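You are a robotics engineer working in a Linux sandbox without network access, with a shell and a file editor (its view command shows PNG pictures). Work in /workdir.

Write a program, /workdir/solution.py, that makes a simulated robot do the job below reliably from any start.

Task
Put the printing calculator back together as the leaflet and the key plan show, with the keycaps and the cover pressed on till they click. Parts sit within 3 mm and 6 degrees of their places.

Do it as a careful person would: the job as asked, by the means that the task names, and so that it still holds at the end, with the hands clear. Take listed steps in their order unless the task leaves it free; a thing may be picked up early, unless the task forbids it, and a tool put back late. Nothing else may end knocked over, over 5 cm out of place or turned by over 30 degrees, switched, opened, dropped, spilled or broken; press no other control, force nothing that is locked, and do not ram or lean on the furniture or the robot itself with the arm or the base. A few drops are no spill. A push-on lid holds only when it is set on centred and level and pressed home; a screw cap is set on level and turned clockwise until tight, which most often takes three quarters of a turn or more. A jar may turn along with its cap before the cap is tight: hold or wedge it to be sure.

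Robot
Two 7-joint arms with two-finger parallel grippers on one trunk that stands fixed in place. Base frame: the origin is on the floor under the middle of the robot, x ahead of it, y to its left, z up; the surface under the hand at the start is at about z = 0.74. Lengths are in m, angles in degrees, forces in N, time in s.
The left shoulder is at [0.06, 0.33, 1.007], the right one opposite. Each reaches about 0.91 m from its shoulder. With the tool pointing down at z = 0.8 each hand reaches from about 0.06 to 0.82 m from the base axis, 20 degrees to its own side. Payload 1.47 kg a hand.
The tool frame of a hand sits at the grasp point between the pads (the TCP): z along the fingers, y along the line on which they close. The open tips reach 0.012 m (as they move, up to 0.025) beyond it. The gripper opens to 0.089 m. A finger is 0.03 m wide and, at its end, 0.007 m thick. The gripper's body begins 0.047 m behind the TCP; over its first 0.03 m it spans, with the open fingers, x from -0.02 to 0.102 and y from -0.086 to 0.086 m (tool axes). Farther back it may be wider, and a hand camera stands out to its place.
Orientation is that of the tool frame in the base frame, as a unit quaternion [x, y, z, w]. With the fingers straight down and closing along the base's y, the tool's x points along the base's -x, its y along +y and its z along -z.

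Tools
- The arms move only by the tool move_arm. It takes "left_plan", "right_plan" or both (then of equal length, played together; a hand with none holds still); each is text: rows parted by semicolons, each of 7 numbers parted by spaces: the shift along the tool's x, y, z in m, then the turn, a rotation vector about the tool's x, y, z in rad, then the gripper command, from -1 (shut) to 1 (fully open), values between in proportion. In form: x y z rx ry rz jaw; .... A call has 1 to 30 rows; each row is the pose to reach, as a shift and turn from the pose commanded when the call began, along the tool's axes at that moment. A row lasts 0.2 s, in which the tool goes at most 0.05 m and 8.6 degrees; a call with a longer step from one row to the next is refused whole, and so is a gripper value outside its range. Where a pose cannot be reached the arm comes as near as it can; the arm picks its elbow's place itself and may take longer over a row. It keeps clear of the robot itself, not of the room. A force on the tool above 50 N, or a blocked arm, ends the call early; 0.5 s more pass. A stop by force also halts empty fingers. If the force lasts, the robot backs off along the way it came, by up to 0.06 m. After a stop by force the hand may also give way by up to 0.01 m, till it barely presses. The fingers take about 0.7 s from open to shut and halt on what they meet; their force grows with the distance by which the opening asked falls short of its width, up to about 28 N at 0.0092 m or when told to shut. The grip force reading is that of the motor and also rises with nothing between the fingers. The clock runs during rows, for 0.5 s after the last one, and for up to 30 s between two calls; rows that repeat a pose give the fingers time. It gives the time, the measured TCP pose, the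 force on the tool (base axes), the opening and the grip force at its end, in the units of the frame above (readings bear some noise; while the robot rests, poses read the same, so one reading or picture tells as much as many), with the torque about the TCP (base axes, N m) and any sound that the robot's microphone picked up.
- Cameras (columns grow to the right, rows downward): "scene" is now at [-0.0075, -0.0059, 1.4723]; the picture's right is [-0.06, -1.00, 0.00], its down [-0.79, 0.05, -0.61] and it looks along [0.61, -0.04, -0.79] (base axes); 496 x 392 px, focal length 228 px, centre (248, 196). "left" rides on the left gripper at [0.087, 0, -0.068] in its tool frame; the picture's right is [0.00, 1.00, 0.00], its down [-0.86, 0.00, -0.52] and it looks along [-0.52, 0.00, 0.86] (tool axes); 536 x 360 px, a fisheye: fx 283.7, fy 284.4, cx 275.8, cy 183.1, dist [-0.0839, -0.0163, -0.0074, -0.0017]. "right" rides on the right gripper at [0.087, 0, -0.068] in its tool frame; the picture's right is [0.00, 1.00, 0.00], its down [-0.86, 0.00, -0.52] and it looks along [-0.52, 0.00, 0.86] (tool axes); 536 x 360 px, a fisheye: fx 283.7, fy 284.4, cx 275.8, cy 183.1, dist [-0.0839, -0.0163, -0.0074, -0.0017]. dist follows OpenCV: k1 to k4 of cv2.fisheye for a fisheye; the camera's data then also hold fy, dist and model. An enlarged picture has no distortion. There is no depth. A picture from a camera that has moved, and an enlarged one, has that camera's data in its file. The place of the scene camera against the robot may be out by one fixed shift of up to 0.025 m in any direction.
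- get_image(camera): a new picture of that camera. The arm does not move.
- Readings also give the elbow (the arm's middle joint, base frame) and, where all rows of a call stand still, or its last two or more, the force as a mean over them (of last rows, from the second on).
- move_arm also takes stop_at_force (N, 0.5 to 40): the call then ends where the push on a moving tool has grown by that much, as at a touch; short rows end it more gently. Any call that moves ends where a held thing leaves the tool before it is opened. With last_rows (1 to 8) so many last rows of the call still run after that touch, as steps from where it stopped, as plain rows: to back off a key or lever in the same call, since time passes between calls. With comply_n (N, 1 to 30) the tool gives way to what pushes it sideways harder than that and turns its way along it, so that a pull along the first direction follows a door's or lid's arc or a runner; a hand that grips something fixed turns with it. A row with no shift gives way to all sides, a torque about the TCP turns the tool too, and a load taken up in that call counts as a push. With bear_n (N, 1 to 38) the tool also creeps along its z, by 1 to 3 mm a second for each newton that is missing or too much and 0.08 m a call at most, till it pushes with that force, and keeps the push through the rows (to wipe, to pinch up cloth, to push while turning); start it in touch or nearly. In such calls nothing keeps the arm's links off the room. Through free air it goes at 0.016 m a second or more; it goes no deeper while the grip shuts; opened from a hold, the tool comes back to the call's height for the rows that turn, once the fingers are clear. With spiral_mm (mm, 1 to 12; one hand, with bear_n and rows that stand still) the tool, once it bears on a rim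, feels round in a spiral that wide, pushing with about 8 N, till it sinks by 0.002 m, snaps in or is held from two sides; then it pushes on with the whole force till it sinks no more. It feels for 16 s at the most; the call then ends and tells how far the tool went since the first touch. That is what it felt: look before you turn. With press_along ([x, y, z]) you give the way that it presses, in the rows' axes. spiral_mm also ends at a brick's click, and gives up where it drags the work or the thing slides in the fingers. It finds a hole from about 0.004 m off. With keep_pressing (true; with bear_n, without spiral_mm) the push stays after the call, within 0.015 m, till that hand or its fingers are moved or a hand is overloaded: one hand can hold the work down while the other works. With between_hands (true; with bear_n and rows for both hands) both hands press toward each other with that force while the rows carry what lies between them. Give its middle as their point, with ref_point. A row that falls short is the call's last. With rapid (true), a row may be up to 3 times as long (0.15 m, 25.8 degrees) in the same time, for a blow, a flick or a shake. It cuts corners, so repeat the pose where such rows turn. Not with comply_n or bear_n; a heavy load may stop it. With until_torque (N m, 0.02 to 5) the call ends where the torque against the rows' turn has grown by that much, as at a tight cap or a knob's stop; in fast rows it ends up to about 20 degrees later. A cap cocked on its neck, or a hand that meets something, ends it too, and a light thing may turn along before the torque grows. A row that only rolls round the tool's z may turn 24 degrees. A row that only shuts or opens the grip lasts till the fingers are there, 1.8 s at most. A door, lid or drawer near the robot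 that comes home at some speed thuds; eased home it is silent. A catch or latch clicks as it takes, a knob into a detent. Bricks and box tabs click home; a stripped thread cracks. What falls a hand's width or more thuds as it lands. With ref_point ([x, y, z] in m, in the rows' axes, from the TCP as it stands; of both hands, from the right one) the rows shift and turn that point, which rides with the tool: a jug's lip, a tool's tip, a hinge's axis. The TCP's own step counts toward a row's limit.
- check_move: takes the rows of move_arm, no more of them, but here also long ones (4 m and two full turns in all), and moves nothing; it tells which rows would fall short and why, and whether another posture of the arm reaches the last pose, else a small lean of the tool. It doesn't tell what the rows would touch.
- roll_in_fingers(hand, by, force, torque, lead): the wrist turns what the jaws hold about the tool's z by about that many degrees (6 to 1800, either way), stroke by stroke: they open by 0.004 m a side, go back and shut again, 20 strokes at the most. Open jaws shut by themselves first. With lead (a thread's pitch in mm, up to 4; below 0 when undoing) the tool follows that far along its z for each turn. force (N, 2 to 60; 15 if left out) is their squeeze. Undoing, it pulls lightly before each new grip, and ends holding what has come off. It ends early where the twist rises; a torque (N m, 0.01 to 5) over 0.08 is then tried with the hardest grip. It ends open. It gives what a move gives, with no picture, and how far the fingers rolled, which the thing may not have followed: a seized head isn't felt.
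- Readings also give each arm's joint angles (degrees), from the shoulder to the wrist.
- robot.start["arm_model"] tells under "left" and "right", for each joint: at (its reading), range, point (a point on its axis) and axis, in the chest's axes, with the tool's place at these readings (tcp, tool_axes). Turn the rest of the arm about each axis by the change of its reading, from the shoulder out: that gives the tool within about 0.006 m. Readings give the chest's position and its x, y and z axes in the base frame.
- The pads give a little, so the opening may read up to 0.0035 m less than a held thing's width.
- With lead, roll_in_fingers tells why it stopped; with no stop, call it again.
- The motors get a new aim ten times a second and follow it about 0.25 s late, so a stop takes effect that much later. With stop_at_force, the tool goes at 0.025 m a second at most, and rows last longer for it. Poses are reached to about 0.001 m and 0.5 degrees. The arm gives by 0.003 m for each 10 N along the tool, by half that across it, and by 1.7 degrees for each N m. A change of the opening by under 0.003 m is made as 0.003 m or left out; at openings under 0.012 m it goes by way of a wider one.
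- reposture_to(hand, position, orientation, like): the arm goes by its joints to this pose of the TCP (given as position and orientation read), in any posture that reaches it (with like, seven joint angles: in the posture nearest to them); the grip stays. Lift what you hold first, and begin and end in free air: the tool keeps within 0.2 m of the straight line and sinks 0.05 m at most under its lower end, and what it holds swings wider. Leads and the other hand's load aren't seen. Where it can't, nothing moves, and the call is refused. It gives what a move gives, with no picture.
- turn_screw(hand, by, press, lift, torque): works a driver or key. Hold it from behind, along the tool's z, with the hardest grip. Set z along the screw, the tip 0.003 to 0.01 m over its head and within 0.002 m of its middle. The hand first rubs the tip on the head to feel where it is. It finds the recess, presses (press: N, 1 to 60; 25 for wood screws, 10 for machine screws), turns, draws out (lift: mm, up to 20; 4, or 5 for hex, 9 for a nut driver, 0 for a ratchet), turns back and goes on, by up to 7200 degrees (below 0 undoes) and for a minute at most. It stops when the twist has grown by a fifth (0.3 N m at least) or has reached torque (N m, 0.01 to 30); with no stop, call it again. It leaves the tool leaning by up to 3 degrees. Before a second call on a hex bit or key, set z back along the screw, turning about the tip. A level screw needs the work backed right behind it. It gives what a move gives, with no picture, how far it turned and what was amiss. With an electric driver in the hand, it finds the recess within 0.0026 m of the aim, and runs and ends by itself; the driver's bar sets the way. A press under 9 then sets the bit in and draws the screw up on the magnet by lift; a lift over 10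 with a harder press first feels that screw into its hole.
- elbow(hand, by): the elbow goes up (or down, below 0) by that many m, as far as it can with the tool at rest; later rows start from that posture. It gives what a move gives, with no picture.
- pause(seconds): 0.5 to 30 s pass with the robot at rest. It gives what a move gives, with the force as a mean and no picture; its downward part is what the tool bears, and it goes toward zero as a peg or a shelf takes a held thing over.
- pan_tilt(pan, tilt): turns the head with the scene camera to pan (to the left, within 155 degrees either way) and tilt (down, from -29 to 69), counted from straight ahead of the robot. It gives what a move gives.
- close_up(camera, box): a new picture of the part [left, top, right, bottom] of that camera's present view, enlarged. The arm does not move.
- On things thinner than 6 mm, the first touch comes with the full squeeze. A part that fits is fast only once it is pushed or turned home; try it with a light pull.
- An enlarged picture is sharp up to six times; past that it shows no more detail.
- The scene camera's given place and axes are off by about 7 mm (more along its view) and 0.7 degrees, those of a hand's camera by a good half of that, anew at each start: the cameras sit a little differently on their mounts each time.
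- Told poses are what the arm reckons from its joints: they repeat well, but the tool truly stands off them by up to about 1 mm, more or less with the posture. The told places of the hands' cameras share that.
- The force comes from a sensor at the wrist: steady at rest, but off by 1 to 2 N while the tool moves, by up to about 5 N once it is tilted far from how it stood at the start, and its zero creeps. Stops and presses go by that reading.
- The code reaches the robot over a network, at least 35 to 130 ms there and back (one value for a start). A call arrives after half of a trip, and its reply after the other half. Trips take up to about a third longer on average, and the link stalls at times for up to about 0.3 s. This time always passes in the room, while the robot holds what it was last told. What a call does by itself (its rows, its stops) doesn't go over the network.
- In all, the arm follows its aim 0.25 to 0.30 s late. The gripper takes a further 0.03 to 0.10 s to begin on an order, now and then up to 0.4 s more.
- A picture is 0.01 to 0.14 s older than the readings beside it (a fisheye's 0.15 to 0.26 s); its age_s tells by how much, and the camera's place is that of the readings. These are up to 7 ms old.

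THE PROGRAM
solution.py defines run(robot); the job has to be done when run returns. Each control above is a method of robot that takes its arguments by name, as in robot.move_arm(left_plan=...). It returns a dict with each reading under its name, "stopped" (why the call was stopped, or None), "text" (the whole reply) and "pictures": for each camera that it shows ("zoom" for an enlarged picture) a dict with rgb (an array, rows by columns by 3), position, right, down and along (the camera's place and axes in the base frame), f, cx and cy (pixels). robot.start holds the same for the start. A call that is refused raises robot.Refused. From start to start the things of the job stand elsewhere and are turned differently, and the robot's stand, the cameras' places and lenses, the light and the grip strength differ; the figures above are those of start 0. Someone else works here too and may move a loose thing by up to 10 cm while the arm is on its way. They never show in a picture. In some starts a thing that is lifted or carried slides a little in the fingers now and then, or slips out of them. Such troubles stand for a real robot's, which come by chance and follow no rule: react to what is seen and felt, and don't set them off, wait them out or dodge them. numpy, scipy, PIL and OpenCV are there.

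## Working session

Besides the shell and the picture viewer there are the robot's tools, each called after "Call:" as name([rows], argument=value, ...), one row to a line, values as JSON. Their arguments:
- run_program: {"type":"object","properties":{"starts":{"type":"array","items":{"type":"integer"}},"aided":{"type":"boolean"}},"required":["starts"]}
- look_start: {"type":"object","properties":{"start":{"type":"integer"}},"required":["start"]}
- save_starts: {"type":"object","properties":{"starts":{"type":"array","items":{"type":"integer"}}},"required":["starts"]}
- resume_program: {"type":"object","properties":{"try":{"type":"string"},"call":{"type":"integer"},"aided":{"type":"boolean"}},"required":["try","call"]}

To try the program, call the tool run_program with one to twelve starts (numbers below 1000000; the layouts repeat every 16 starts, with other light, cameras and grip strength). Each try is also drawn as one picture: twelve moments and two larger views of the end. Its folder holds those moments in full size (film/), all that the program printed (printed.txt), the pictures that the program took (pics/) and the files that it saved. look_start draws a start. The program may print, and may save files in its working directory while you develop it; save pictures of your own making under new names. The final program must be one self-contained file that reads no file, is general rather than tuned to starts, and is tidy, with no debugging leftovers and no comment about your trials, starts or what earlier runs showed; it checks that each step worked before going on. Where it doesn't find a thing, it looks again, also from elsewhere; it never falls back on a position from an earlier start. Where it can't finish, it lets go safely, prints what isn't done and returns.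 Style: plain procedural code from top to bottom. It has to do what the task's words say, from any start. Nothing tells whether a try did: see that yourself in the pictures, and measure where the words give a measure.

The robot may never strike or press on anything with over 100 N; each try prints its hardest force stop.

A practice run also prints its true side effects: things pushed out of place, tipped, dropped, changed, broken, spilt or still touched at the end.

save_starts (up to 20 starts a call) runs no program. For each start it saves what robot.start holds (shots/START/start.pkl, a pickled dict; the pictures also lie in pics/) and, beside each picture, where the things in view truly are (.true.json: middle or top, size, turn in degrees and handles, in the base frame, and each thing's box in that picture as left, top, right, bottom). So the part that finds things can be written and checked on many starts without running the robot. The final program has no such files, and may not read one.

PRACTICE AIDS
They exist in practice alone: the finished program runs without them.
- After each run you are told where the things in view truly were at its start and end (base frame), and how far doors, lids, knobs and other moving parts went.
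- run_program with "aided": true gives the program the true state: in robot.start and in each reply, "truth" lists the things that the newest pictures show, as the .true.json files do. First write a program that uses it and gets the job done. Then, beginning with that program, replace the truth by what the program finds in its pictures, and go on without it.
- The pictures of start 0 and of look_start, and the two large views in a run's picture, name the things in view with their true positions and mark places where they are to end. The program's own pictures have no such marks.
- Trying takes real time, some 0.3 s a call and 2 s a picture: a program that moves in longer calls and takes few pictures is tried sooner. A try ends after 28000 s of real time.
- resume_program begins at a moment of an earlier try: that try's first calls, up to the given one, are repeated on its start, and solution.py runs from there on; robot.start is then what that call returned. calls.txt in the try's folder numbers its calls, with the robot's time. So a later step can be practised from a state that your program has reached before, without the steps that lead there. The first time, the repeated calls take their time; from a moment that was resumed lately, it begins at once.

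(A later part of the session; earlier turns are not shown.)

```bash
cd /workdir && cat src/e_see.py src/f_room.py
```

```text
# ---------------------------------------------------------------- finding things in pictures

PALETTE = {"wood": (145, 100, 56), "white": (205, 185, 145), "grey": (112, 118, 105), "slate": (65, 68, 64),
           "black": (38, 35, 29), "purple": (85, 42, 85), "red": (190, 75, 32), "blue": (42, 70, 118)}


def tones(rgb):
    r, g, b = np.moveaxis(np.log(np.asarray(rgb, np.float32) + 8), -1, 0)
    return np.stack([g / 0.3, (b - r) / 0.17, (g - (r + b) / 2) / 0.15], -1)


def colour_maps(image):
    """For each colour of the palette, how much each pixel shows it, with the table's wood as the white balance."""
    lit = image[::3, ::3][image[::3, ::3, 0] > 25]
    wood = WOOD
    if len(lit):
        warmth = tones(lit)[:, 1]
        wood = np.median(lit[warmth < np.percentile(warmth, 15) + 0.7], axis=0)
    seen = tones(image * np.float32(WOOD / wood))
    likeness = np.array([(1 + ((seen - tones(rgb)) ** 2).sum(-1) / 4) ** -3 for rgb in PALETTE.values()])
    likeness /= likeness.sum(0)
    return dict(zip(PALETTE, likeness), ground=likeness[0])


def covered(view, blocks):
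    """The pixels that the blocks cover."""
    mask = np.zeros(view.image.shape[:2], np.uint8)
    for pose, corners in blocks:
        cv2.fillConvexPoly(mask, cv2.convexHull(pixels(view, corners, pose).astype(np.int32)), 1)
    return mask > 0


def distance_map(mask):
    return cv2.distanceTransform((~mask).astype(np.uint8), cv2.DIST_L2, 5)


def grown(mask, by):
    return distance_map(mask) <= by


def shrunk(mask, by):
    return distance_map(~mask) > by


def known_parts(job):
    return {**job.loose, **{name: job.calculator @ SEATS[name] for name in job.fitted}}


def clutter_maps(job, view, name):
    """Colour maps for a part that may lie on anything: all but its main colour is ground, and its likes are blanked."""
    maps, scale = colour_maps(view.image), view.f / (view.pose[2, 3] - TABLE)
    colours = kind_of(name).looks[0][0]
    main, *lesser = colours.split()
    likes = [(pose, box(kind_of(other).size)) for other, pose in known_parts(job).items()
             if kind_of(other).looks[0][0] == colours]
    blank = covered(view, likes + view.gripper) | grown(shrunk(maps["wood"] > 0.5, 8 * scale), 9 * scale)
    maps = {colour: picture * ~blank * (colour not in lesser) for colour, picture in maps.items()}
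    return {**maps, "ground": 1 - maps[main]}


def shows(view, picture, points):
    """The values of a map of the view at these points; 0 outside it."""
    spots = pixels(view, points)
    return sample(picture, spots) * ((spots > 0) & (spots < picture.shape[::-1])).all(-1)


def spot(views, name, places, lifts=(0,), most=1):
    """The likeliest poses, with their scores, of a thing of this kind near one of the places (x, y).

    lifts are the heights above the table at which it may lie.
    """
    kind = kind_of(name)
    x, y, z = kind.size / 2
    centres = np.vstack([np.c_[places, np.full(len(places), TABLE + lift + z)] for lift in lifts])
    if name != "rest":
        centres = centres[shows(views[0], views[0].colours["wood"], centres) < 0.8]
    if not len(centres):
        return []
    yaws = np.arange(0, kind.period, min(7.5, 200 * kind.grain / norm(kind.size[:2])))
    scores = np.zeros((len(yaws), len(centres)))
    for view in views:
        looks = [(sum(view.colours[colour] for colour in colours.split()), points) for colours, points in kind.looks]
        for score, yaw in zip(scores, yaws):
            turned = turn("z", yaw)
            shares = [shows(view, tint, centres[:, None] + apply(turned, points)).mean(1) for tint, points in looks]
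            if z:
                around = [apply(turned, rim(x + 2 * kind.grain, y + 2 * kind.grain, at)) for at in (-z, z)]
                shares.append(shows(view, view.colours["ground"], centres[:, None, None] + around).max(1).mean(1))
            score += np.prod(np.add(shares, 0.05), axis=0) / len(views)
    found = []
    while len(found) < most and scores.max() > 0.1:
        i, j = np.unravel_index(scores.argmax(), scores.shape)
        found.append((scores[i, j], shift(*centres[j]) @ turn("z", yaws[i])))
        scores[:, norm(centres - centres[j], axis=1) < max(1.9 * y, x)] = 0
    return found


def places_near(centre, radius, grain):
    steps = np.arange(-radius, radius + 0.1, grain)
    return grid(centre[0] + steps, centre[1] + steps, 0)[:, :2]


def hidden(eye, points, blocks):
    """Which points lie behind one of the blocks, each given as its pose and its corners."""
    behind = np.zeros(len(points), bool)
    for pose, corners in blocks:
        start, end = apply(inv(pose), points), apply(inv(pose), eye)
        low, high = (corners.min(0) - 0.6 - start) / (end - start), (corners.max(0) + 0.6 - start) / (end - start)
        enter, leave = np.minimum(low, high).max(1), np.maximum(low, high).min(1)
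        behind |= (enter < leave) & (enter > 0) & (enter < 1)
    return behind


def outline(view, pose, shape):
    """Points along the outline of a shape as the view shows it, and the outward directions in the picture."""
    spots = pixels(view, shape.points, pose)
    order = np.arange(len(spots)) if shape.flat else cv2.convexHull(np.float32(spots), returnPoints=False).ravel()
    order = np.r_[order, order[0]]
    sides = np.diff(spots[order], axis=0)
    lengths = norm(sides, axis=1) + 1e-9
    corners = np.r_[0, np.cumsum(lengths)]
    at = np.arange(2, corners[-1], max(4, corners[-1] / 400))
    side = np.searchsorted(corners, at) - 1
    part = ((at - corners[side]) / lengths[side])[:, None]
    points = shape.points[order[side]] * (1 - part) + shape.points[order[side + 1]] * part
    return points, np.c_[sides[side, 1], -sides[side, 0]] / lengths[side, None]


def find_edges(view, pose, shapes, reach, blocks):
    """For points on the shapes' outlines, the strongest fitting edge within reach in the picture."""
    found = []
    for shape in shapes:
        points, outward = outline(view, pose, shape)
        spots = pixels(view, points, pose)
        scale = view.f / np.maximum(apply(inv(view.pose) @ pose, points)[:, 2], 10)
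        span = np.maximum(reach * scale, 2.5)[:, None]
        keep = ((spots > span) & (spots < view.image.shape[1::-1] - span)).all(1)
        in_front = [*blocks, *view.gripper, *((pose, own) for own in shape.behind)]
        keep[keep] = ~hidden(view.pose[:3, 3], apply(pose, points[keep]), in_front)
        if not keep.any():
            continue
        points, outward, spots, scale, span = points[keep], outward[keep], spots[keep], scale[keep], span[keep]
        across = np.linspace(-1, 1, int(np.clip(4 * span.max(), 11, 161)) | 1)
        offsets = span * across
        profile = sample(view.image, spots[:, None] + offsets[..., None] * outward[:, None])
        slope = np.gradient(profile, axis=1) / (span[..., None] * (across[1] - across[0]))
        strength = norm(slope, axis=2) if shape.step is None else -slope @ unit(shape.step)
        best = (strength * (1 - 0.4 * across ** 2)).argmax(1)[:, None]
        peak = np.take_along_axis(strength, best, 1)
        near_peak = abs(offsets - np.take_along_axis(offsets, best, 1)) < 2
        share = np.clip(strength - 0.6 * peak, 0, None) * near_peak + 1e-9
        at = spots + outward * ((share * offsets).sum(1) / share.sum(1))[:, None]
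        clear = (peak[:, 0] > 2) & (best[:, 0] > 0) & (best[:, 0] < len(across) - 1)
        found.append((points, at, outward, shape.weight * clear * np.clip(peak[:, 0] / 12, 0.2, 1), scale))
    return [np.concatenate(column) for column in zip(*found)]


def misses(sightings, pose):
    """By how many pixels the outlines' points lie outside the edges that were found for them."""
    return np.concatenate([((pixels(view, points, pose) - at) * outward).sum(1)
                           for view, points, at, outward, *_ in sightings])


def fit(views, pose, shapes, sigma, reaches, blocks=()):
    """Refines a pose till the shapes' outlines lie on the views' edges; also gives the share of them that does.

    sigma tells how far the pose may be off, along and about its own axes.
    """
    prior, trust = pose, np.array(sigma, float) ** -2
    for reach in reaches:
        sightings = [(view, *found) for view in views if (found := find_edges(view, pose, shapes, reach, blocks))]
        if sum(np.count_nonzero(weight) for *_, weight, _ in sightings) < 8:
            return pose, 0.0
        weight, scale = np.hstack([sighting[4:] for sighting in sightings])
        for tolerance in (0.5, 0.5, 0.2, 0.2, 0.2):
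            miss = misses(sightings, pose)
            slope = np.stack([misses(sightings, pose @ twist(step)) - miss for step in np.eye(6) * 0.01], 1) / 0.01
            noise = np.maximum(reach * scale * tolerance, 0.7)
            count = weight / (1 + (miss / noise) ** 2) ** 2 / noise ** 2 / 10
            pull = slope.T @ (count * miss) + trust * untwist(inv(prior) @ pose)
            pose = pose @ twist(-np.linalg.solve(slope.T @ (count[:, None] * slope) + np.diag(trust), pull))
    return pose, np.mean((weight > 0) & (abs(miss) < np.maximum(1.2, 0.3 * scale)))


def leeway(name, along, about):
    """A sigma for fit, with no turn about the axis of a round part."""
    return np.r_[np.ones(3) * along, np.array([0.001 if kind_of(name).round else 1, 1, 1]) * about]


def face_picture(outlines):
    ink = np.zeros((280, 280), np.uint8)
    cv2.fillPoly(ink, [np.round(points[:, :2] * 20 + 139.5).astype(np.int32) for points in outlines], 255)
    return cv2.GaussianBlur(cv2.resize(ink, (56, 56), interpolation=cv2.INTER_AREA).astype(np.float32), (0, 0), 1)


FACES = {key: face_picture(legend_outlines(key) + [RED_BAR.points[[0, 2, 6, 4]]]) for key in LEGENDS}
FACES["socket"] = face_picture([box(6.5)[[0, 2, 6, 4]]])


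def facing(view, pose):
    """How squarely the view sees the top of the part in this pose: from 1 to -1, where it sees the underside."""
    return unit(view.pose[:3, 3] - pose[:3, 3]) @ pose[:3, 2]


def shows_stripe(view, pose):
    red, _, blue = sample(view.image, pixels(view, STRIPE, pose)).T + 8
    return np.median(red / blue) > 1.57


def doubt(views, name, pose):
    """How much speaks against a pose whose outlines fit: the cartridge's dot unseen, or the cover's stripe amiss."""
    if name == "cover":
        return 0.4 * any(shows_stripe(view, pose @ flip) != (flip is FLIPS[0])
                         for view, flip in product(views, FLIPS) if facing(view, pose @ flip) > 0.2)
    return 0.1 * (name == "cartridge" and all(facing(view, pose) < 0.2 for view in views))


def read_key(view, pose):
    """The likeness, the legend (or "socket") and the full pose of the cap whose outline fits this pose."""
    if facing(view, pose) < 0:
        pose = pose @ turn("x", 180)
    steps = np.arange(-8.125, 8.25, 0.25)
    label = np.stack(np.broadcast_arrays(steps, steps[:, None], 7.7), -1)
    readings = []
    for yaw in (0, 90, 180, 270):
        green = sample(view.image, pixels(view, label, pose @ turn("z", yaw)))[..., 1] + 5
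        ink = 1 - green / cv2.morphologyEx(green, cv2.MORPH_CLOSE, np.ones((31, 31)))
        readings += [(cv2.matchTemplate(ink, FACES[key], cv2.TM_CCOEFF_NORMED).max(), key, yaw) for key in FACES]
    likeness, key, yaw = max(readings)
    if DEBUG: DEBUG.append(sorted(readings)[-2:])  # DBG
    return likeness, key, pose @ turn("z", yaw) @ turn("x", 180 * (key == "socket"))


# For fit: the sigma of a calculator that has not been moved, and the reaches for a pose that is nearly right.
NEARBY, FINE = (3, 3, 2, 0.3, 0.3, 1), (2.5, 1.5, 0.8, 0.5)


def fit_calculator(job, view, pose, sigma, reaches, blocks=()):
    """Fits the calculator, with the cover and the caps that are on it by now."""
    shapes = CALCULATOR_EDGES + [edge(STEM + (*STEMS[key], 0), LIGHTER) for key in STEMS if key not in job.fitted]
    shapes += [] if "cover" in job.fitted else [BAY]
    for name in job.fitted:
        marks = edges_of(name) if name in STEMS else edges_of(name)[1:] if name == "cover" else []
        shapes += [edge(apply(SEATS[name], shape.points), shape.step, 0.3, shape.flat) for shape in marks]
    own = [(pose @ inv(job.calculator) @ at, corners) for at, corners in calculator_blocks(job)]
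    return fit([view], pose, shapes, sigma, reaches, own + list(blocks))


def find_calculator(job, view, places):
    """The calculator's pose, if the view shows it standing near one of the places."""
    best, best_share = None, 0.6
    for _, guess in spot([view], "calculator", places):
        for start in sorted(places_near((0, 0), 20, 10), key=norm):
            pose, share = fit_calculator(job, view, guess @ shift(*start), (10, 10, 10, 0.7, 0.7, 3), (7, 4, 2, 1, 0.6))
            if share > best_share:
                best, best_share = pose, share
            if share > 0.8:
                break
    P("   calculator found", best_share)  # DBG
    return best


# ---------------------------------------------------------------- room for the gripper

BOARD_HEIGHT, BOARD_SLOPE = 280.0, 0.6
GRIPPER_BODY = [block(-26, 26, -54, 54, -85, -47), block(26, 106, -17, 17, -100, -58),
                block(-58, 50, -54, 54, -250, -85)]


def finger_blocks(gap):
    tip, face = tip_length(gap), gap / 2
    finger = [block(-13, 13, face, face + 8, tip - 3, tip), block(-16, 16, face, face + 8, tip - 42, tip - 3),
              block(-8.5, 8.5, face + 8, face + 15, tip - 42, tip - 8),
              block(-10, 10, face, face + 35, tip - 62, tip - 46), block(-10, 10, face, face + 53, tip - 80, tip - 62)]
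    return finger + [corners * (1, -1, 1) for corners in finger]


@cache
def gripper_points(gap):
    return np.vstack([lattice(corners, 5 if corners[:, 2].max() > 0 else 12) for corners in finger_blocks(gap)]
                     + [lattice(corners, 30) for corners in GRIPPER_BODY])


def own_gripper(job, hand):
    return [(tool_pose(job, hand), corners) for corners in finger_blocks(finger_gap(job, hand)) + GRIPPER_BODY[:1]]


def calculator_blocks(job):
    return ([(job.calculator, corners) for corners in CALCULATOR_BLOCKS]
            + [(job.calculator @ SEATS[name], box(kind_of(name).size)) for name in job.fitted])


def rest_blocks(job):
    return [] if job.rest is None else [(job.rest, corners) for corners in REST_BLOCKS]


def loose_blocks(job, but=None):
    return [(pose, box(kind_of(name).size)) for name, pose in job.loose.items() if name != but]


def obstacles(job, but=None):
    return calculator_blocks(job) + rest_blocks(job) + loose_blocks(job, but)


def distances(points, blocks):
    """How far each point is from the nearest of the blocks, each given as its pose and its corners."""
    least = np.full(len(points), np.inf)
    for pose, corners in blocks:
        local = (points - pose[:3, 3]) @ pose[:3, :3]
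        outside = np.maximum(np.maximum(corners.min(0) - local, local - corners.max(0)), 0)
        least = np.minimum(least, (outside ** 2).sum(1))
    return np.sqrt(least)


def board_distances(job, points):
    """How far each point is from the leaflet and the key plan, which lean back."""
    height = points[:, 2] - TABLE
    feet = points - np.outer(height, (BOARD_SLOPE, 0, 1))
    return np.where(height < BOARD_HEIGHT, sample(job.map.to_boards, pixels(job.map, feet)), np.inf)


def room(job, tool, gap, blocks):
    """The gripper's least distance from the table, the boards and the blocks."""
    points = apply(tool, gripper_points(gap))
    low = points[points[:, 2] < TABLE + 90]
    return min(points[:, 2].min() - TABLE, board_distances(job, points).min() - 5,
               distances(low, blocks).min(initial=99))


# ---------------------------------------------------------------- going from place to place

def drawn_in(job, hand, pose):
    """The pose, drawn toward the shoulder as far as the arm's reach and the boards demand."""
    step = shift(*unit((job.shoulder[hand] - pose[:3, 3])[:2]) * 4)
    for _ in range(40):
        clear = job.map is None or board_distances(job, apply(pose, gripper_points(FULL_GAP))).min() > 15
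        if clear and wrist(job, hand, pose)[0] < MOST_STRETCH:
            break
        pose = step @ pose
    return pose


def way_up(job, hand, pose):
    poses, level = [pose], TABLE + max(TRAVEL_HEIGHT, job.tallest + 110)
    while poses[-1][2, 3] < level - 1:
        poses.append(drawn_in(job, hand, shift(z=min(30, level - poses[-1][2, 3])) @ poses[-1]))
    return poses


def travel(job, hand, goal, gap=None):
    """Takes the tool over everything on the table to the goal, turning the way its last joint allows."""
    up, down = way_up(job, hand, job.aim[hand]), way_up(job, hand, goal)[::-1]
    a, b = up[-1], down[0]
    joint = job.reading[hand + "_joint angles"][6] * SIDE[hand]
    spin_a = joint + (wrist(job, hand, a)[1] - joint + 180) % 360 - 180
    spin_b = wrist(job, hand, b)[1]
    count = int(max(apart(a, b)[0] / 38, (abs(spin_b - spin_a) + apart(a, b)[0] / 8) / 7)) + 1
    across = [tool_at(job, hand, (a + t * (b - a))[:3, 3], (a + t * (b - a))[:3, 2], spin_a + t * (spin_b - spin_a))
              for t in np.arange(1, count) / count]
    across = [drawn_in(job, hand, pose) for pose in across] + [b]
    legs = np.array_split(np.array(across), min(int(apart(a, b)[0] / 320) + 1, len(across)))
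    return ((len(up) == 1 or follow(job, hand, up[1:])) and all(swing(job, hand, leg) for leg in legs)
            and follow(job, hand, down, gap, pace=30))


def park(job, hand):
    """Takes the hand out of the way of the other one and of the scene camera."""
    place = np.array([230, 580 * SIDE[hand], TABLE + 270])
    if norm(job.aim[hand][:3, 3] - place) > 10:
        spin = np.clip(job.reading[hand + "_joint angles"][6] * SIDE[hand], -90, 90)
        travel(job, hand, tool_at(job, hand, place, DOWN, spin))


def go(job, hand, goal, gap=None):
    park(job, OTHER[hand])
    return travel(job, hand, goal, gap)
```

```bash
cd /workdir && cat src/g_plan.py src/h_survey.py
```

```text
# ---------------------------------------------------------------- choosing grips

OPENING, HOVER = 8, 45.0
PITCHES = (0, 10, -10, 20, -20, 30, -30, 40, -40, 50, -50)


def tool_on(yaw, pitch, gap, spare):
    """The tool pose whose fingers end level with the origin, pitched about the line on which they close.

    The lower corner of pitched pads lies spare mm beyond the origin.
    """
    pose = turn("z", yaw) @ turn("y", 180 + pitch)
    side = np.sign(-pitch)
    corner = apply(pose, (13 * side, 0, tip_length(gap) - 3))
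    return shift(*np.r_[unit(pose[:2, 0]) * side * spare, 3] - corner) @ pose


def grip_at(pose, width, cost=0.0, opening=OPENING, play=2):
    """A way to hold a part: the tool's pose in the part's frame, the width between the pads, and their gap before.

    The shut pads may stand wider by play.
    """
    return SimpleNamespace(pose=pose, width=width, cost=cost, gap=width + opening, play=play)


@cache
def grips_of(name):
    """The ways to hold a part that stands upright."""
    kind, grips = kind_of(name), []
    for (yaw, width, depth, along), flip, pitch in product(kind.holds, (0, 180), PITCHES):
        spare = min(13, abs(apply(turn("z", yaw), kind.size)[0]) / 4)
        pose = turn("z", yaw) @ shift(along, 0, kind.size[2] / 2 - depth) @ tool_on(flip, pitch, width, spare)
        grips.append(grip_at(pose, width, abs(along) / 15 + abs(depth - kind.holds[0][2]) / 4))
    return grips


@cache
def corner_grips(name):
    """Grips across a corner of the part, by which it can be turned from one face onto the next."""
    kind, grips = kind_of(name), []
    overs = range(0, 360, 90 if name == "cover" else 180)
    for yaw, over, flip, pitch in product(range(0, 360, 90), overs, (0, 180), (35, 55)):
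        axes, tool = turn("z", yaw) @ turn("x", over), turn("y", 180 + pitch) @ turn("z", flip)
        size = size_in(name, inv(axes))
        if size[1] + OPENING < FULL_GAP and not (kind.round and yaw % 180):
            depth = (size if kind.round else np.minimum(size, 30)) - 4.2
            x, _, z = size / 2 - depth - apply(tool, grid((-13, 13), [0], tip_length(size[1]) - 3)).min(0)
            grips.append(grip_at(axes @ shift(x, 0, z) @ tool, size[1]))
    return grips


@cache
def tight_grips(name, face):
    """Grips from this face with just the tips or corners of the pads, for a part that lies between other things."""
    long_holds = {"platen": ([0], [10.5], (0, -20, 20, -24, 24)), "cover": ([0], [11], (0, -35, 35, -65, 65))}
    holds, grips = long_holds.get(name, ((0, 90), (9, 6.5, 4.5), (0, -5, 5))), []
    for yaw, depth, along, flip, pitch in product(*holds, (0, 180), PITCHES):
        axes = inv(FACES_UP[face]) @ turn("z", yaw)
        size = size_in(name, inv(axes))
        pose = axes @ shift(along, 0, size[2] / 2 - depth) @ tool_on(flip, pitch, size[1], 0)
        cost = max(9 - depth, 0) / 1.5 + abs(along) / 10
        if abs(along) < size[0] / 2:
            grips += [grip_at(pose, size[1], cost + (OPENING - opening) / 4, opening) for opening in (OPENING, 4)]
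    return grips


@cache
def wall_grips():
    """Grips on a long wall of the cover, for when it lies with its hollow up."""
    wall = (KINDS["cover"].size[1] - COVER_WALL) / 2
    return [grip_at(turn("x", 180) @ shift(y=y) @ tool_on(flip, pitch, COVER_WALL, 0), COVER_WALL, 2, 12)
            for y, flip, pitch in product((-wall, wall), (0, 180), PITCHES)]


@cache
def slanting_grips(name):
    """Grips that meet a long part at a slant, for more reach."""
    kind, grips = kind_of(name), []
    for part, flip, pitch in product((0.6, -0.6, 1, -1), (0, 180), PITCHES):
        slant = turn("z", 40 * part) @ shift(z=-5) if kind.round else turn("x", 16 * part)
        pose = slant @ tool_on(flip, pitch, kind.size[1], 13)
        grips.append(grip_at(pose, kind.size[1], 2 * abs(part), 40 if kind.round else 16, play=6))
    return grips


def strain(job, hand, tools):
    """How awkward each pose is for this arm; infinite where it, or the hover above it, is out of reach."""
    stretch, spin = wrist(job, hand, tools)
    lean = np.degrees(np.arccos(np.clip(-tools[..., 2, 2], -1, 1)))
    across = np.maximum(-SIDE[hand] * tools[..., 1, 3], 0)
    cost = (lean / 10 + 4 * np.maximum(-tools[..., 2, 0], 0) + (spin / 130) ** 2 + np.maximum(stretch - 610, 0) / 30
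            + (across / 150) ** 2)
    possible = within_reach(job, hand, tools) & within_reach(job, hand, shift(z=HOVER) @ tools) & (lean < 68)
    return np.where(possible, cost, np.inf)


def cramp(job, tool, gap, blocks):
    """How tight it is round the gripper; infinite where it would touch something."""
    space = room(job, tool, gap, blocks)
    return np.inf if space < 0.5 else max(4 - space, 0) / 2


def alike(name, pose):
    """The poses in which the part lies just as it does in this one."""
    rolls = (0, 15, -15) if kind_of(name).round else (0,)
    turns = (0,) if name in STEMS else range(0, 360, kind_of(name).period)
    return [pose @ turn("z", yaw) @ turn("x", roll) for yaw in turns for roll in rolls]


def plan(job, name, start, goal, grips=None):
    """The easiest way to carry a part from the start to the goal; None if there is none."""
    grips = grips or (corner_grips(name) if tumbled(name, start) or tumbled(name, goal) else grips_of(name))
    poses = [np.array(alike(name, end)) for end in (start, goal)]
    tools = [np.array([options @ grip.pose for grip in grips]) for options in poses]
    costs = np.array([strain(job, hand, tools[0])[:, :, None] + strain(job, hand, tools[1])[:, None] for hand in HANDS])
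    costs += [[[[grip.cost + 2 * job.failed.count((hand, id(grip)))]] for grip in grips] for hand in HANDS]
    blocks = obstacles(job, but=name)
    tightness = cache(lambda end, g, i: cramp(job, tools[end][g, i], grips[g].gap, blocks))
    best, best_cost = None, np.inf
    for h, g, i, j in zip(*np.unravel_index(costs.argsort(None), costs.shape)):
        cost = costs[h, g, i, j]
        for end, option in enumerate((i, j)):
            if cost < best_cost:
                cost += tightness(end, g, option)
        if cost < best_cost:
            best_cost = cost
            best = SimpleNamespace(cost=cost, name=name, hand=HANDS[h], grip=grips[g],
                                   start=poses[0][i], goal=poses[1][j])
    return best


def way_to_seat(job, name, start):
    return plan(job, name, start, job.calculator @ shift(z=kind_of(name).free) @ SEATS[name])


def free_places(job, name, yaw, keep_clear):
    """A few places on the table with room for the part, turned so, and for the gripper round it; the handiest first."""
    length, width, height = kind_of(name).size
    places = grid(range(300, 701, 20), range(-480, 481, 20), TABLE + height / 2)
    spine = apply(turn("z", yaw), grid(np.linspace(-0.5, 0.5, 5) * max(length - width, 0), [0], 0))
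    points = (spine[:, None] + places).reshape(-1, 3)
    borders = shows(job.map, np.minimum(job.map.to_edge, job.map.to_boards), points)
    space = np.minimum(distances(points, obstacles(job, but=name) + keep_clear), borders - 30)
    space = space.reshape(len(spine), -1).min(0) - 0.7 * width
    costs = np.maximum(45 - space, 0) / 8 + norm(places[:, :2] - (480, 0), axis=1) / 100
    costs[space < 15] = np.inf
    chosen = []
    while len(chosen) < 5 and costs.min() < np.inf:
        chosen.append(places[costs.argmin()])
        costs[norm(places - chosen[-1], axis=1) < 90] = np.inf
    return chosen


def cost_of(way):
    return way.cost if way else np.inf


def way_aside(job, name, keep_clear=(), falls=FACES_UP[:1], onward=lambda pose: 0, grips=None):
    """The easiest way to a free place on the table, counting what onward gives as the cost of going on from there."""
    best, best_cost = None, np.inf
    for yaw in heading(job.loose[name]) + np.arange(0, 360 if name in STEMS else kind_of(name).period, 45):
        for (rank, place), fall in product(enumerate(free_places(job, name, yaw, list(keep_clear))), falls):
            goal = lying(name, place, yaw, fall)
            way = plan(job, name, job.loose[name], goal, grips)
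            cost = cost_of(way) + rank / 2
            if cost < best_cost:
                cost += onward(goal)
            if cost < best_cost:
                best, best_cost = way, cost
    return best


def way_upright(job, name):
    """A way to lay a fallen part upright, or else onto a side from which it can be."""
    def onward(pose):
        return min(cost_of(plan(job, name, pose, lying(name, pose[:3, 3], yaw))) for yaw in range(0, 360, 45))

    return way_aside(job, name) or way_aside(job, name, falls=FALLS[1:], onward=onward)


def way_out(job, name):
    """A way to take a part that no plain grip gets at, and to lay it on the table with the same face up."""
    start, blocks = job.loose[name], obstacles(job, but=name)
    face = face_up(start)
    slanting = slanting_grips(name) if name in ("platen", "cover") and not tumbled(name, start) else []
    tight = tight_grips(name, face) if name != "roll" else []
    pinching = wall_grips() if name == "cover" and start[2, 2] < -0.7 else []
    grips = [grip for grip in slanting + tight + pinching
             if any(cramp(job, pose @ grip.pose, grip.gap, blocks) < np.inf for pose in alike(name, start))]
    grips = sorted(grips, key=lambda grip: grip.cost)[:150]
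    return way_aside(job, name, falls=[FACES_UP[face]], grips=grips) if grips else None


def fingertips_on(job, places, blocks):
    """The hand, and the tool's pose on a place, by which the shut fingertips best bear on these; None if they can't."""
    options = list(product(HANDS, [tool_on(yaw, pitch, 0, 0) for yaw in range(0, 360, 90) for pitch in PITCHES[:9]]))
    costs = [sum(strain(job, hand, place @ tips) + cramp(job, place @ tips, 0, blocks) for place in places)
             + sum(apart(places[0] @ tips, job.aim[hand])) / 60 for hand, tips in options]
    return options[np.argmin(costs)] if min(costs) < np.inf else None


def way_to_slide(job, name):
    """The best way to slide or roll a part, with the fingertips on its top, to where it is easier to grip; or None."""
    kind, start, blocks = kind_of(name), job.loose[name], obstacles(job, but=name)
    grips = tight_grips(name, face_up(start)) if kind.falls is FALLS else None
    core = apply(start, core_of(name))
    height = (kind.size / 2 / (abs(start[2, :3]) + 1e-9)).min()
    top = shift(*start[:3, 3] - height * DOWN) @ turn("z", heading(start if kind.round else job.calculator))
    if distances(core + 5 * DOWN, [(job.calculator, corners) for corners in KEY_BLOCKS]).min() == 0:
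        return None

    def overlap(move):
        return np.count_nonzero(distances(core + move, blocks) == 0)

    def over_case(move):
        return (abs(apply(inv(job.calculator), start[:3, 3] + move)[:2]) < CASE.max(0)[:2] - 5).all()

    best, best_cost = None, cost_of(plan(job, name, start, start, grips)) - 1
    for bearing in (90, 270) if kind.round else range(0, 360, 45):
        for length in (3, 5, 7, 9, 11, 13, 16, 20, 25, 32, 40):
            move = (top @ turn("z", bearing))[:3, 0] * length
            if length / 15 > best_cost or over_case(move) != over_case(0) or overlap(move) > overlap(0):
                break
            cost = length / 15 + cost_of(plan(job, name, shift(*move) @ start, shift(*move) @ start, grips))
            roll = move * kind.round
            places = [shift(*(move + roll) * part - roll / 2) @ top for part in (0, 0.5, 1)]
            touch = cost < best_cost and fingertips_on(job, places, blocks)
            if touch:
                best = SimpleNamespace(hand=touch[0], tool=places[0] @ touch[1], stroke=move + roll, move=move)
                best_cost = cost
    return best


# ---------------------------------------------------------------- the table as the scene camera shows it

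MAP_LOW, MAP_HIGH, FARTHEST = (220, -680), (1040, 620), 950


def places_in(view, mask, name):
    kind = kind_of(name)
    axes = [np.arange(low, high, kind.grain) for low, high in zip(MAP_LOW, MAP_HIGH)]
    centres = np.stack(np.meshgrid(*axes, TABLE + kind.size[2] / 2), -1).reshape(-1, 3)
    return centres[shows(view, mask.astype(np.float32), centres) > 0.5, :2]


def picture_table(job, pan):
    for hand in HANDS:
        park(job, hand)
    job.robot.pan_tilt(pan=pan, tilt=52)
    job.lens["scene"] = job.robot.get_image(camera="scene")["pictures"]["scene"]
    return [close_up(job, "scene", block(x0, x1, y, y + 440, TABLE, TABLE + 50))
            for x0, x1 in ((240, 580), (580, 1020)) for y in (-670, -250, 170)]


def find_rest(top, taken):
    """The pose of the wooden rest, which shows by the shaded sides of its pegs and rails; None if it doesn't."""
    green = top.image[..., 1]
    shade = np.clip((cv2.medianBlur(green.astype(np.uint8), 15) / (green + 1) - 1.03) / 0.1, 0, 1)
    shade *= ~grown(shrunk(taken, 4), 12) & (top.to_edge > 25) & (top.ground[..., 0] < FARTHEST)
    top.colours["shade"] = cv2.GaussianBlur(shade.astype(np.float32), (0, 0), 1.5)
    busy = cv2.GaussianBlur(top.colours["shade"], (0, 0), 35)
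    found = spot([top], "rest", places_in(top, busy > 0.35 * busy.max(), "rest"))
    P("   rest", found and found[0][0])  # DBG
    return found[0][1] if found and found[0][0] > 0.15 else None


def map_table(job, pan):
    """Notes where the table, the calculator, the boards and the rest are, with the head turned by pan.

    Gives the view from above, with the islands where parts may lie; None if the calculator doesn't show.
    """
    top = top_view(picture_table(job, pan), MAP_LOW, MAP_HIGH)
    wood = (top.colours["wood"] > 0.5) & top.seen
    bare = top.ground[shrunk(wood, 12)][::7]
    table = grown(covered(top, [(np.eye(4), np.vstack([bare, bare * (0, 1, 1) + (MAP_HIGH[0], 0, 0)]))]), 12)
    top.to_edge = distance_map(~table)
    blue_keys = cv2.blur(top.colours["blue"], (9, 9)) > 0.6
    pose = find_calculator(job, top, places_in(top, grown(blue_keys, 120), "calculator"))
    if pose is None and (job.map is None or fit_calculator(job, top, job.calculator, NEARBY, (3, 2, 1, 0.6))[1] < 0.4):
        return None
    if pose is not None and (np.array(apart(pose, job.calculator)) > (8, 1.5)).any():
        job.calculator = pose
    solid = table & ~wood & ~grown(covered(top, calculator_blocks(job)), 3)
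    core = grown(shrunk(table & ~grown(shrunk(~solid, 7), 7), 48), 48)
    top.boards = shrunk(core, 25) | grown(core, 25) & solid & (top.colours["slate"] < 0.3)
    top.islands = solid & ~top.boards & (top.to_edge > 8) & (top.ground[..., 0] < FARTHEST)
    rest = find_rest(top, solid | ~table | covered(top, calculator_blocks(job)))
    job.rest = job.rest if rest is None else rest
    job.map = SimpleNamespace(pose=top.pose, f=top.f, centre=top.centre,
                              to_edge=top.to_edge, to_boards=distance_map(top.boards))
    return top


def leads_in(view, mask, names):
    """Where loose parts of these kinds seem to lie within the mask: a list of kinds and poses."""
    leads = []
    for name in names:
        for score, pose in spot([view], name, places_in(view, mask, name), most=14 if name == "cap" else 1):
            if score > 0.45:
                leads.append((name, pose))
                mask = mask & ~covered(view, [(pose, box(kind_of(name).size + 4))])
    return leads
```

```bash
cd /workdir && cat src/k_run.py dev/dbg.py; cat tmp/c6.py; cat tmp/base.py tmp/sub.py
```

```text
# ---------------------------------------------------------------- the job

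ATTEMPTS = 10
HANDY_SEAT = 700


def begin(robot):
    job = SimpleNamespace(robot=robot, reading=robot.start, heard="", gap={}, aim={}, shoulder={}, seat={},
                          mount={camera: np.eye(4) for camera in HANDS + ("scene",)},
                          lens=dict(robot.start["pictures"]), map=None, calculator=np.eye(4), rest=None,
                          loose={}, last_seen={}, tallest=0, fitted=[], failed=[], silent=set())
    chest = np.array(robot.start["chest position"])
    for hand in HANDS:
        job.gap[hand] = FULL_GAP
        job.aim[hand] = tool_pose(job, hand)
        job.seat[hand] = inv(job.aim[hand]) @ camera_pose(job.lens[hand])
        job.shoulder[hand] = (chest + robot.start["arm_model"][hand]["point"][0]) * 1000
    return job


def get_ready(job):
    """Finds the calculator, calibrates the cameras on it and finds the parts."""
    for pan in (0, 0, 15, -15):
        if map_table(job, pan):
            before = job.calculator
            if all(calibrate(job, hand) for hand in HANDS) and calibrate_scene(job, before) and survey(job):
                sweep(job)
                return True
    return False


def seat_distance(job):
    """How far the farthest seat is from the nearer shoulder."""
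    return max(min(norm((job.calculator @ seat)[:2, 3] - job.shoulder[hand][:2]) for hand in HANDS)
               for seat in SEATS.values())


def near(job, blocks, distance):
    """The loose parts within this distance of the blocks, the nearest first."""
    gaps = {name: distances(apply(pose, lattice(box(kind_of(name).size), 10)), blocks).min()
            for name, pose in job.loose.items()}
    return sorted((name for name in gaps if gaps[name] < distance), key=gaps.get)


def make_room(job, name, goal=None):
    """Moves away one of the parts that lie close to this one, or to its goal; tells whether it did."""
    size, poses = kind_of(name).size, [pose for pose in (job.loose[name], goal) if pose is not None]
    for other in near(job, [(pose, box(size)) for pose in poses], 55):
        way = other != name and way_aside(job, other, [(pose, box(size + 100)) for pose in poses])
        if way:
            return carry(job, way)
    return False


def lay_aside(job, name, keep_clear=()):
    """Takes a part to a free place, or a neighbour if that is in the way; tells whether the part has gone there."""
    way = way_aside(job, name, keep_clear) if name in job.loose else None
    if name in job.loose and not way:
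        make_room(job, name)
    return carry(job, way)


def best_lane(job):
    """Where the calculator can be drawn nearer with the fewest parts in its way: the pull and the blocks swept."""
    lanes = []
    for aside in (0, 0.4, -0.4, 0.8, -0.8, 1.5, -1.5):
        pull = np.array([-1, aside, 0]) * max(seat_distance(job) - HANDY_SEAT, 60)
        swept = [(shift(*pull * part) @ job.calculator, CASE) for part in np.linspace(0.2, 1, 5)]
        from_rest = [distances(apply(pose, lattice(corners, 10)), swept).min() for pose, corners in rest_blocks(job)]
        from_edge = shows(job.map, job.map.to_edge, apply(swept[-1][0], CASE * (1, 1, 0)))
        if min(from_rest, default=np.inf) > 10 and from_edge.min() > 15:
            lanes.append((len(near(job, swept, 22)) + 5 * abs(aside), pull, swept))
    return lanes and min(lanes, key=lambda lane: lane[0])[1:]


def draw_near(job, pull, swept):
    """Clears the lane and pulls the calculator along it by its cartridge holder or a fork."""
    P("draw near", pull, near(job, swept, 22))  # DBG
    if not all(lay_aside(job, name, swept) for name in near(job, swept, 22)):
        return
    way = min((plan(job, name, job.calculator @ at, job.calculator @ at) for name, at in HANDLES.items()), key=cost_of)
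    if not (way and go(job, way.hand, shift(z=HOVER) @ way.start @ way.grip.pose, way.grip.gap)
            and measure_calculator(job, way.hand)):
        return
    way.start = job.calculator @ HANDLES[way.name]
    if grasp(job, way):
        follow(job, way.hand, [shift(*pull) @ job.aim[way.hand]], pace=5, stop_at_force=20)
        tell(job, way.hand, "   pulled by " + way.name)  # DBG
        follow(job, way.hand, [tool_pose(job, way.hand)])
        let_go(job, way.hand)


def supposing(job, **changes):
    return SimpleNamespace(**{**vars(job), **changes})


def grip_cost(job, name, pose, fitted):
    """How hard it would be to hold the part in this pose, with just these parts on the calculator and none about."""
    return cost_of(plan(supposing(job, fitted=fitted, loose={}), name, pose, pose))


def earlier(name):
    return list(SEATS)[:list(SEATS).index(name)]


def too_far(job):
    """Whether the calculator stands so far off that a seat, or a part that lies behind it, is hard to get at."""
    drawn = supposing(job, calculator=shift(-200) @ job.calculator)
    return (any(grip_cost(job, name, job.calculator @ shift(z=kind_of(name).free) @ seat, earlier(name)) > 10
                for name, seat in SEATS.items() if seat_distance(job) > HANDY_SEAT)
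            or any(grip_cost(drawn, name, pose, []) < np.inf == grip_cost(job, name, pose, [])
                   for name, pose in job.loose.items() if pose[0, 3] > max(job.calculator[0, 3], HANDY_SEAT)))


def hemmed_in(job, name):
    """Whether the parts that go on the calculator before this one would keep the fingers from it."""
    return grip_cost(job, name, job.loose[name], earlier(name)) > grip_cost(job, name, job.loose[name], []) + 3


def prepare(job):
    """Brings the calculator within reach, and takes away the parts that lie too close to it."""
    for _ in range(ATTEMPTS):
        lane = too_far(job) and best_lane(job)
        if lane:
            draw_near(job, *lane)
        elif all(lay_aside(job, name) for name in [name for name in job.loose if hemmed_in(job, name)]):
            return
        survey(job)


def way_to_better(job, name, present):
    """A way to lay the part where going on to its seat costs clearly less than at present."""
    def onward(place):
        cost = cost_of(way_to_seat(job, name, place))
        return cost if cost < present - 3 else np.inf

    if tumbled(name, job.loose[name]):
        return aloft(name, job.loose[name]) and way_out(job, name) or way_upright(job, name)
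    return way_aside(job, name, onward=onward)


def choose_way(job, name):
    """The way to the seat, after the part or others have been laid better where that is needed."""
    for _ in range(6):
        pose = job.loose[name]
        direct = None if tumbled(name, pose) else way_to_seat(job, name, pose)
        aside = None if cost_of(direct) < 7 else way_to_better(job, name, cost_of(direct))
        if cost_of(direct) >= 7: P("   direct", cost_of(direct), "aside", cost_of(aside), "tumbled", tumbled(name, pose))  # DBG
        if direct and not aside:
            return direct
        aside = aside or way_out(job, name)
        if aside:
            moved = carry(job, aside)
        else:
            wished = way_to_better(supposing(job, loose={name: pose}), name, np.inf)
            moved = make_room(job, name, wished and wished.goal) or nudge(job, name)
        if not moved:
            break
    return None


def press_home(job, name):
    """Presses a part in its seat till it clicks, if it is one that does; tells whether it is home."""
    job.silent.discard(name)
    if not kind_of(name).clicks or press(job, name) or survey(job) and press(job, name):
        return True
    job.silent.add(name)
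    return sits_right(job, name, pressed=True)


def fit_part(job, name):
    """Takes the part to its seat, presses it home if it is to click, and checks it; tells whether it is done."""
    job.heard = ""
    for attempt in range(ATTEMPTS):
        P("=====", name, attempt, job.reading["time"])  # DBG
        if (attempt or name not in job.loose) and not survey(job):
            continue
        for search in (look_back, search_calculator, sweep):
            if name not in job.loose:
                search(job)
        if name not in job.loose:
            return False
        if in_seat(job, name, job.loose[name], pressed=False):
            del job.loose[name]
            if press_home(job, name):
                return True
            continue
        way = choose_way(job, name)
        if not way:
            continue
        if pick(job, way):
            if not put_on(job, way):
                put_down(job, way, way.start)
            elif sits_right(job, name, pressed=False) and press_home(job, name):
                return True
        P("   FAILED", name)  # DBG
        job.failed.append((way.hand, id(way.grip)))
    return False


def assemble(job):
    """Fits the parts in their order, and looks at the end whether those in sight are all still in their seats."""
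    for _ in range(2):
        for name in SEATS:
            if name not in job.fitted:
                if not fit_part(job, name):
                    return
                job.fitted.append(name)
        P("===== final check", job.reading["time"])  # DBG
        job.fitted = [name for name in SEATS if name in ("platen", "cartridge") or sits_right(job, name, pressed=True)]
        if len(job.fitted) == len(SEATS):
            return


def run(robot):
    job = begin(robot)
    try:
        if get_ready(job):
            P("loose", {n: p[:3, 3].round().tolist() + [round(heading(p))] for n, p in job.loose.items()})  # DBG
            save(job)  # DBG
            prepare(job)
            assemble(job)
    except robot.Refused as refusal:
        print("The robot refused a move:", refusal)
    for hand in HANDS:
        if job.gap[hand] == 0 and finger_gap(job, hand) > 1:
            let_go_here(job, hand)
        park(job, hand)
    undone = [name for name in SEATS if name not in job.fitted]
    print("Not fitted: " + ", ".join(undone) if undone else "All parts are in their seats.")
    if job.silent:
        print("No click heard from: " + ", ".join(sorted(job.silent)))
import pickle as _pk, time as _tm, os as _os, copy as _cp
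np.set_printoptions(precision=2, suppress=True, linewidth=200, legacy='1.25')
DEBUG = []
_N = [0]
VERBOSE = False
def P(*a):
    with open('out.txt', 'a') as f: print(*a, file=f)
def six(T): return np.round(untwist(T), 2)
def tell(job, h, tag='', text=False):
    r = job.reading
    P(tag, h[0], 't', r['time'], 'err', np.round((tool_pose(job, h) - job.aim[h])[:3, 3], 2), '%.2f' % apart(tool_pose(job, h), job.aim[h])[1], 'F', r[h + '_contact_force'], 'gap', r[h + '_finger_gap'], 'STOP' if r['stopped'] else '', 'REACH' if 'out of reach' in r['text'] else '', job.heard[-40:], 'q', np.round(r[h + '_joint angles']).astype(int).tolist() if VERBOSE else '')
    if text: P('      AT', tool_pose(job, h)[:3, 3], r[h + '_joint angles'], r['stopped'], r['text'][:300].replace('\n', ' | '))
def _jpg(im): return cv2.imencode('.jpg', np.clip(im + 0.5, 0, 255).astype(np.uint8)[..., ::-1], [cv2.IMWRITE_JPEG_QUALITY, 96, cv2.IMWRITE_JPEG_SAMPLING_FACTOR, cv2.IMWRITE_JPEG_SAMPLING_FACTOR_444])[1]
def snap(tag, view, pose, extra=None):
    _N[0] += 1
    P('      [#%d %s]' % (_N[0], tag))
    with open('views.pkl', 'ab') as f: _pk.dump(dict(n=_N[0], tag=tag, jpg=_jpg(view.image), vpose=view.pose, f=view.f, centre=view.centre, pose=pose, extra=extra), f)
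def snap_map(job, top): snap('map', top, job.calculator, dict(job.loose))
def save(job):
    j = _cp.copy(job); j.robot = None; j.lens = {}; j.reading = {k: v for k, v in job.reading.items() if k != 'pictures'}
    j.map = SimpleNamespace(pose=job.map.pose, f=job.map.f, centre=job.map.centre, to_boards=job.map.to_boards.astype(np.float16), to_edge=job.map.to_edge.astype(np.float16))
    _pk.dump(j, open('job.pkl', 'wb'))
class _Spy:
    def __init__(self, robot): self._r = robot; self.start = robot.start; self.Refused = robot.Refused
    def __getattr__(self, name):
        f = getattr(self._r, name)
        def g(**k):
            r = f(**k); s = r.get('stopped')
            if s and ('stop_at_force' not in k or ' 50' in str(s)): P('   !!STOP', name, r.get('time'), str(s)[:200], r.get('left_position'), r.get('right_position'), r.get('left_contact_force'), r.get('right_contact_force'))
            elif s and name == 'move_arm': P('      (stop %s)' % re.findall(r'[\d.]+ N', str(s))[:2])
            return r
        return g
import re
_run = run
def run(robot): return _run(_Spy(robot))
exec(open('/workdir/tmp/c1.py').read().split("if __name__")[0])
def P(*a): pass
from itertools import groupby
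data=pickle.load(open('tmp/covers2.pkl','rb')); part=int(sys.argv[1])
groups=[list(g) for k,g in groupby(data,key=lambda e:(e[0],e[2]['pose'].tobytes()))]
def f(p): return '%s %s'%(p[:3,3].round().astype(int),p[2,:3].round(1)+0)
for g in groups[part::2]:
    run,n,d,j=g[0]; j.loose={}
    if len(g)!=1 or abs(d['pose'][2,2]-1)<0.01 and abs(d['extra'][2,2]-1)<0.01 and apart(d['pose'],d['extra'])[0]<3: continue
    if run[9:] in '12' and n>50 or run[9:]=='7' and 37<n<144: continue
    v=as_view(d); t=time.time()
    p,s=fit_on_table(j,v,'cover',d['extra'],20)
    print(run[9:],n,'guess',f(d['extra']),'| %.2f'%s,f(p),'doubt',doubt([v],'cover',p),'turn %d'%apart(p,d['extra'])[1],flush=True)
import pickle,glob,os,sys,time
os.chdir('/workdir')
for f in sorted(glob.glob('src/[a-w]_*.py')): exec(compile(open(f).read(),f,'exec'))
np.set_printoptions(precision=2,suppress=True,linewidth=180)
def six(T): return np.round(untwist(T),2)
SETS=sorted(glob.glob('runs/01[12]_start*'),key=lambda s:int(s.split('start')[1]))
def load(d): return pickle.load(open(d+'/log.pkl','rb'))
def montage(ims,cols,name='tmp/a.png'):
    H=max(i.shape[0] for i in ims); W=max(i.shape[1] for i in ims); m=np.zeros((H*-(-len(ims)//cols),W*cols,3),np.uint8)
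    for k,im in enumerate(ims):
        if im.ndim==2: im=np.dstack([im]*3)
        r,c=divmod(k,cols); m[r*H:r*H+im.shape[0],c*W:c*W+im.shape[1]]=np.clip(im,0,255)
    cv2.imwrite(name,m[...,::-1])
DEBUG=[None]
def P(*a): print(*a)
def snap(*a): pass
def draw(k=-1,sc=1,crop=None):
    view,pose,points,at,miss,weight,H=DEBUG[k]
    im=cv2.resize(np.clip(255*(view.image/255)**0.7,0,255).astype(np.uint8),None,fx=sc,fy=sc,interpolation=cv2.INTER_CUBIC)
    sp=pixels(view,points,pose)
    for a,e,w in zip(sp,miss,weight): cv2.circle(im,tuple((a*sc*16-8).astype(int)),10,(0,255,0) if abs(e)<1.2 and w>0 else (255,0,0) if w>0 else (0,120,255),-1,16,4)
    if crop:
        c=(sp.mean(0)*sc).astype(int); im=cv2.getRectSubPix(im,(crop,crop),(float(c[0]),float(c[1])))
    return im
def truth_of(d):
    import json
    n=int(d.split('start')[1])%16; T={}
    for c in ['scene','left','right']:
        for t in json.load(open(f'shots/{n}/pics/000_{c}.true.json'))['things']: T[tuple(t['centre'])]=t
    return list(T.values())
NAME={'number keycap':'cap','printing calculator':'calculator','platen roller':'platen','ink cartridge':'cartridge','tally roll':'roll','printer cover':'cover'}
def views(run):
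    out={}
    with open('runs/%s/views.pkl'%run,'rb') as f:
        while True:
            try: d=pickle.load(f)
            except Exception: break
            out[d['n']]=d
    return out
def as_view(d): return SimpleNamespace(gripper=[(d['tool'],c) for c in finger_blocks(d['gap'])+GRIPPER_BODY[:1]] if d.get('tool') is not None else [],pose=d['vpose'],f=d['f'],centre=d['centre'],image=cv2.imdecode(d['jpg'],1)[...,::-1].astype(np.float32))
def overlay(d,size=500,lines=True):
    v=as_view(d); im=np.clip(255*(v.image/255)**0.7,0,255).astype(np.uint8).copy(); t=d['tag'].split()
    sh=[]
    if t[0]=='calc': sh=CALCULATOR_EDGES+[edge(STEM+(x,y,0)) for x,y in STEMS.values()]
    elif len(t)>1 and t[1] in list(KINDS)+list(STEMS): sh=kind_of(t[1]).edges
    for s in sh*lines:
        p,_=outline(v,d['pose'],s)
        for a in pixels(v,p,d['pose'])[::2]: cv2.circle(im,tuple((np.clip(a,-999,9999)*16-8).astype(int)),10,(0,255,0),-1,16,4)
    k=size/max(im.shape[:2]); im=cv2.resize(im,None,fx=k,fy=k,interpolation=cv2.INTER_AREA)
    cv2.putText(im,'%d %s'%(d['n'],d['tag']),(3,14),0,0.5,(255,255,0),1); return im
def sub(p, *pairs):
    p='/workdir/src/'+p if '/' not in p else p
    s=open(p).read()
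    for a,b in zip(pairs[::2],pairs[1::2]):
        assert s.count(a)==1,(p,a,s.count(a))
        s=s.replace(a,b)
    open(p,'w').write(s)
def setdef(p, name, text):
    import re
    p='/workdir/src/'+p
    s=open(p).read()
    m=re.search(r'^(@cache\n)?def %s\(.*?(?=\n\n\n|\n*\Z)'%name,s,re.S|re.M)
    assert m,(p,name)
    s=s[:m.start()]+text.strip('\n')+s[m.end():]
    open(p,'w').write(s)
```

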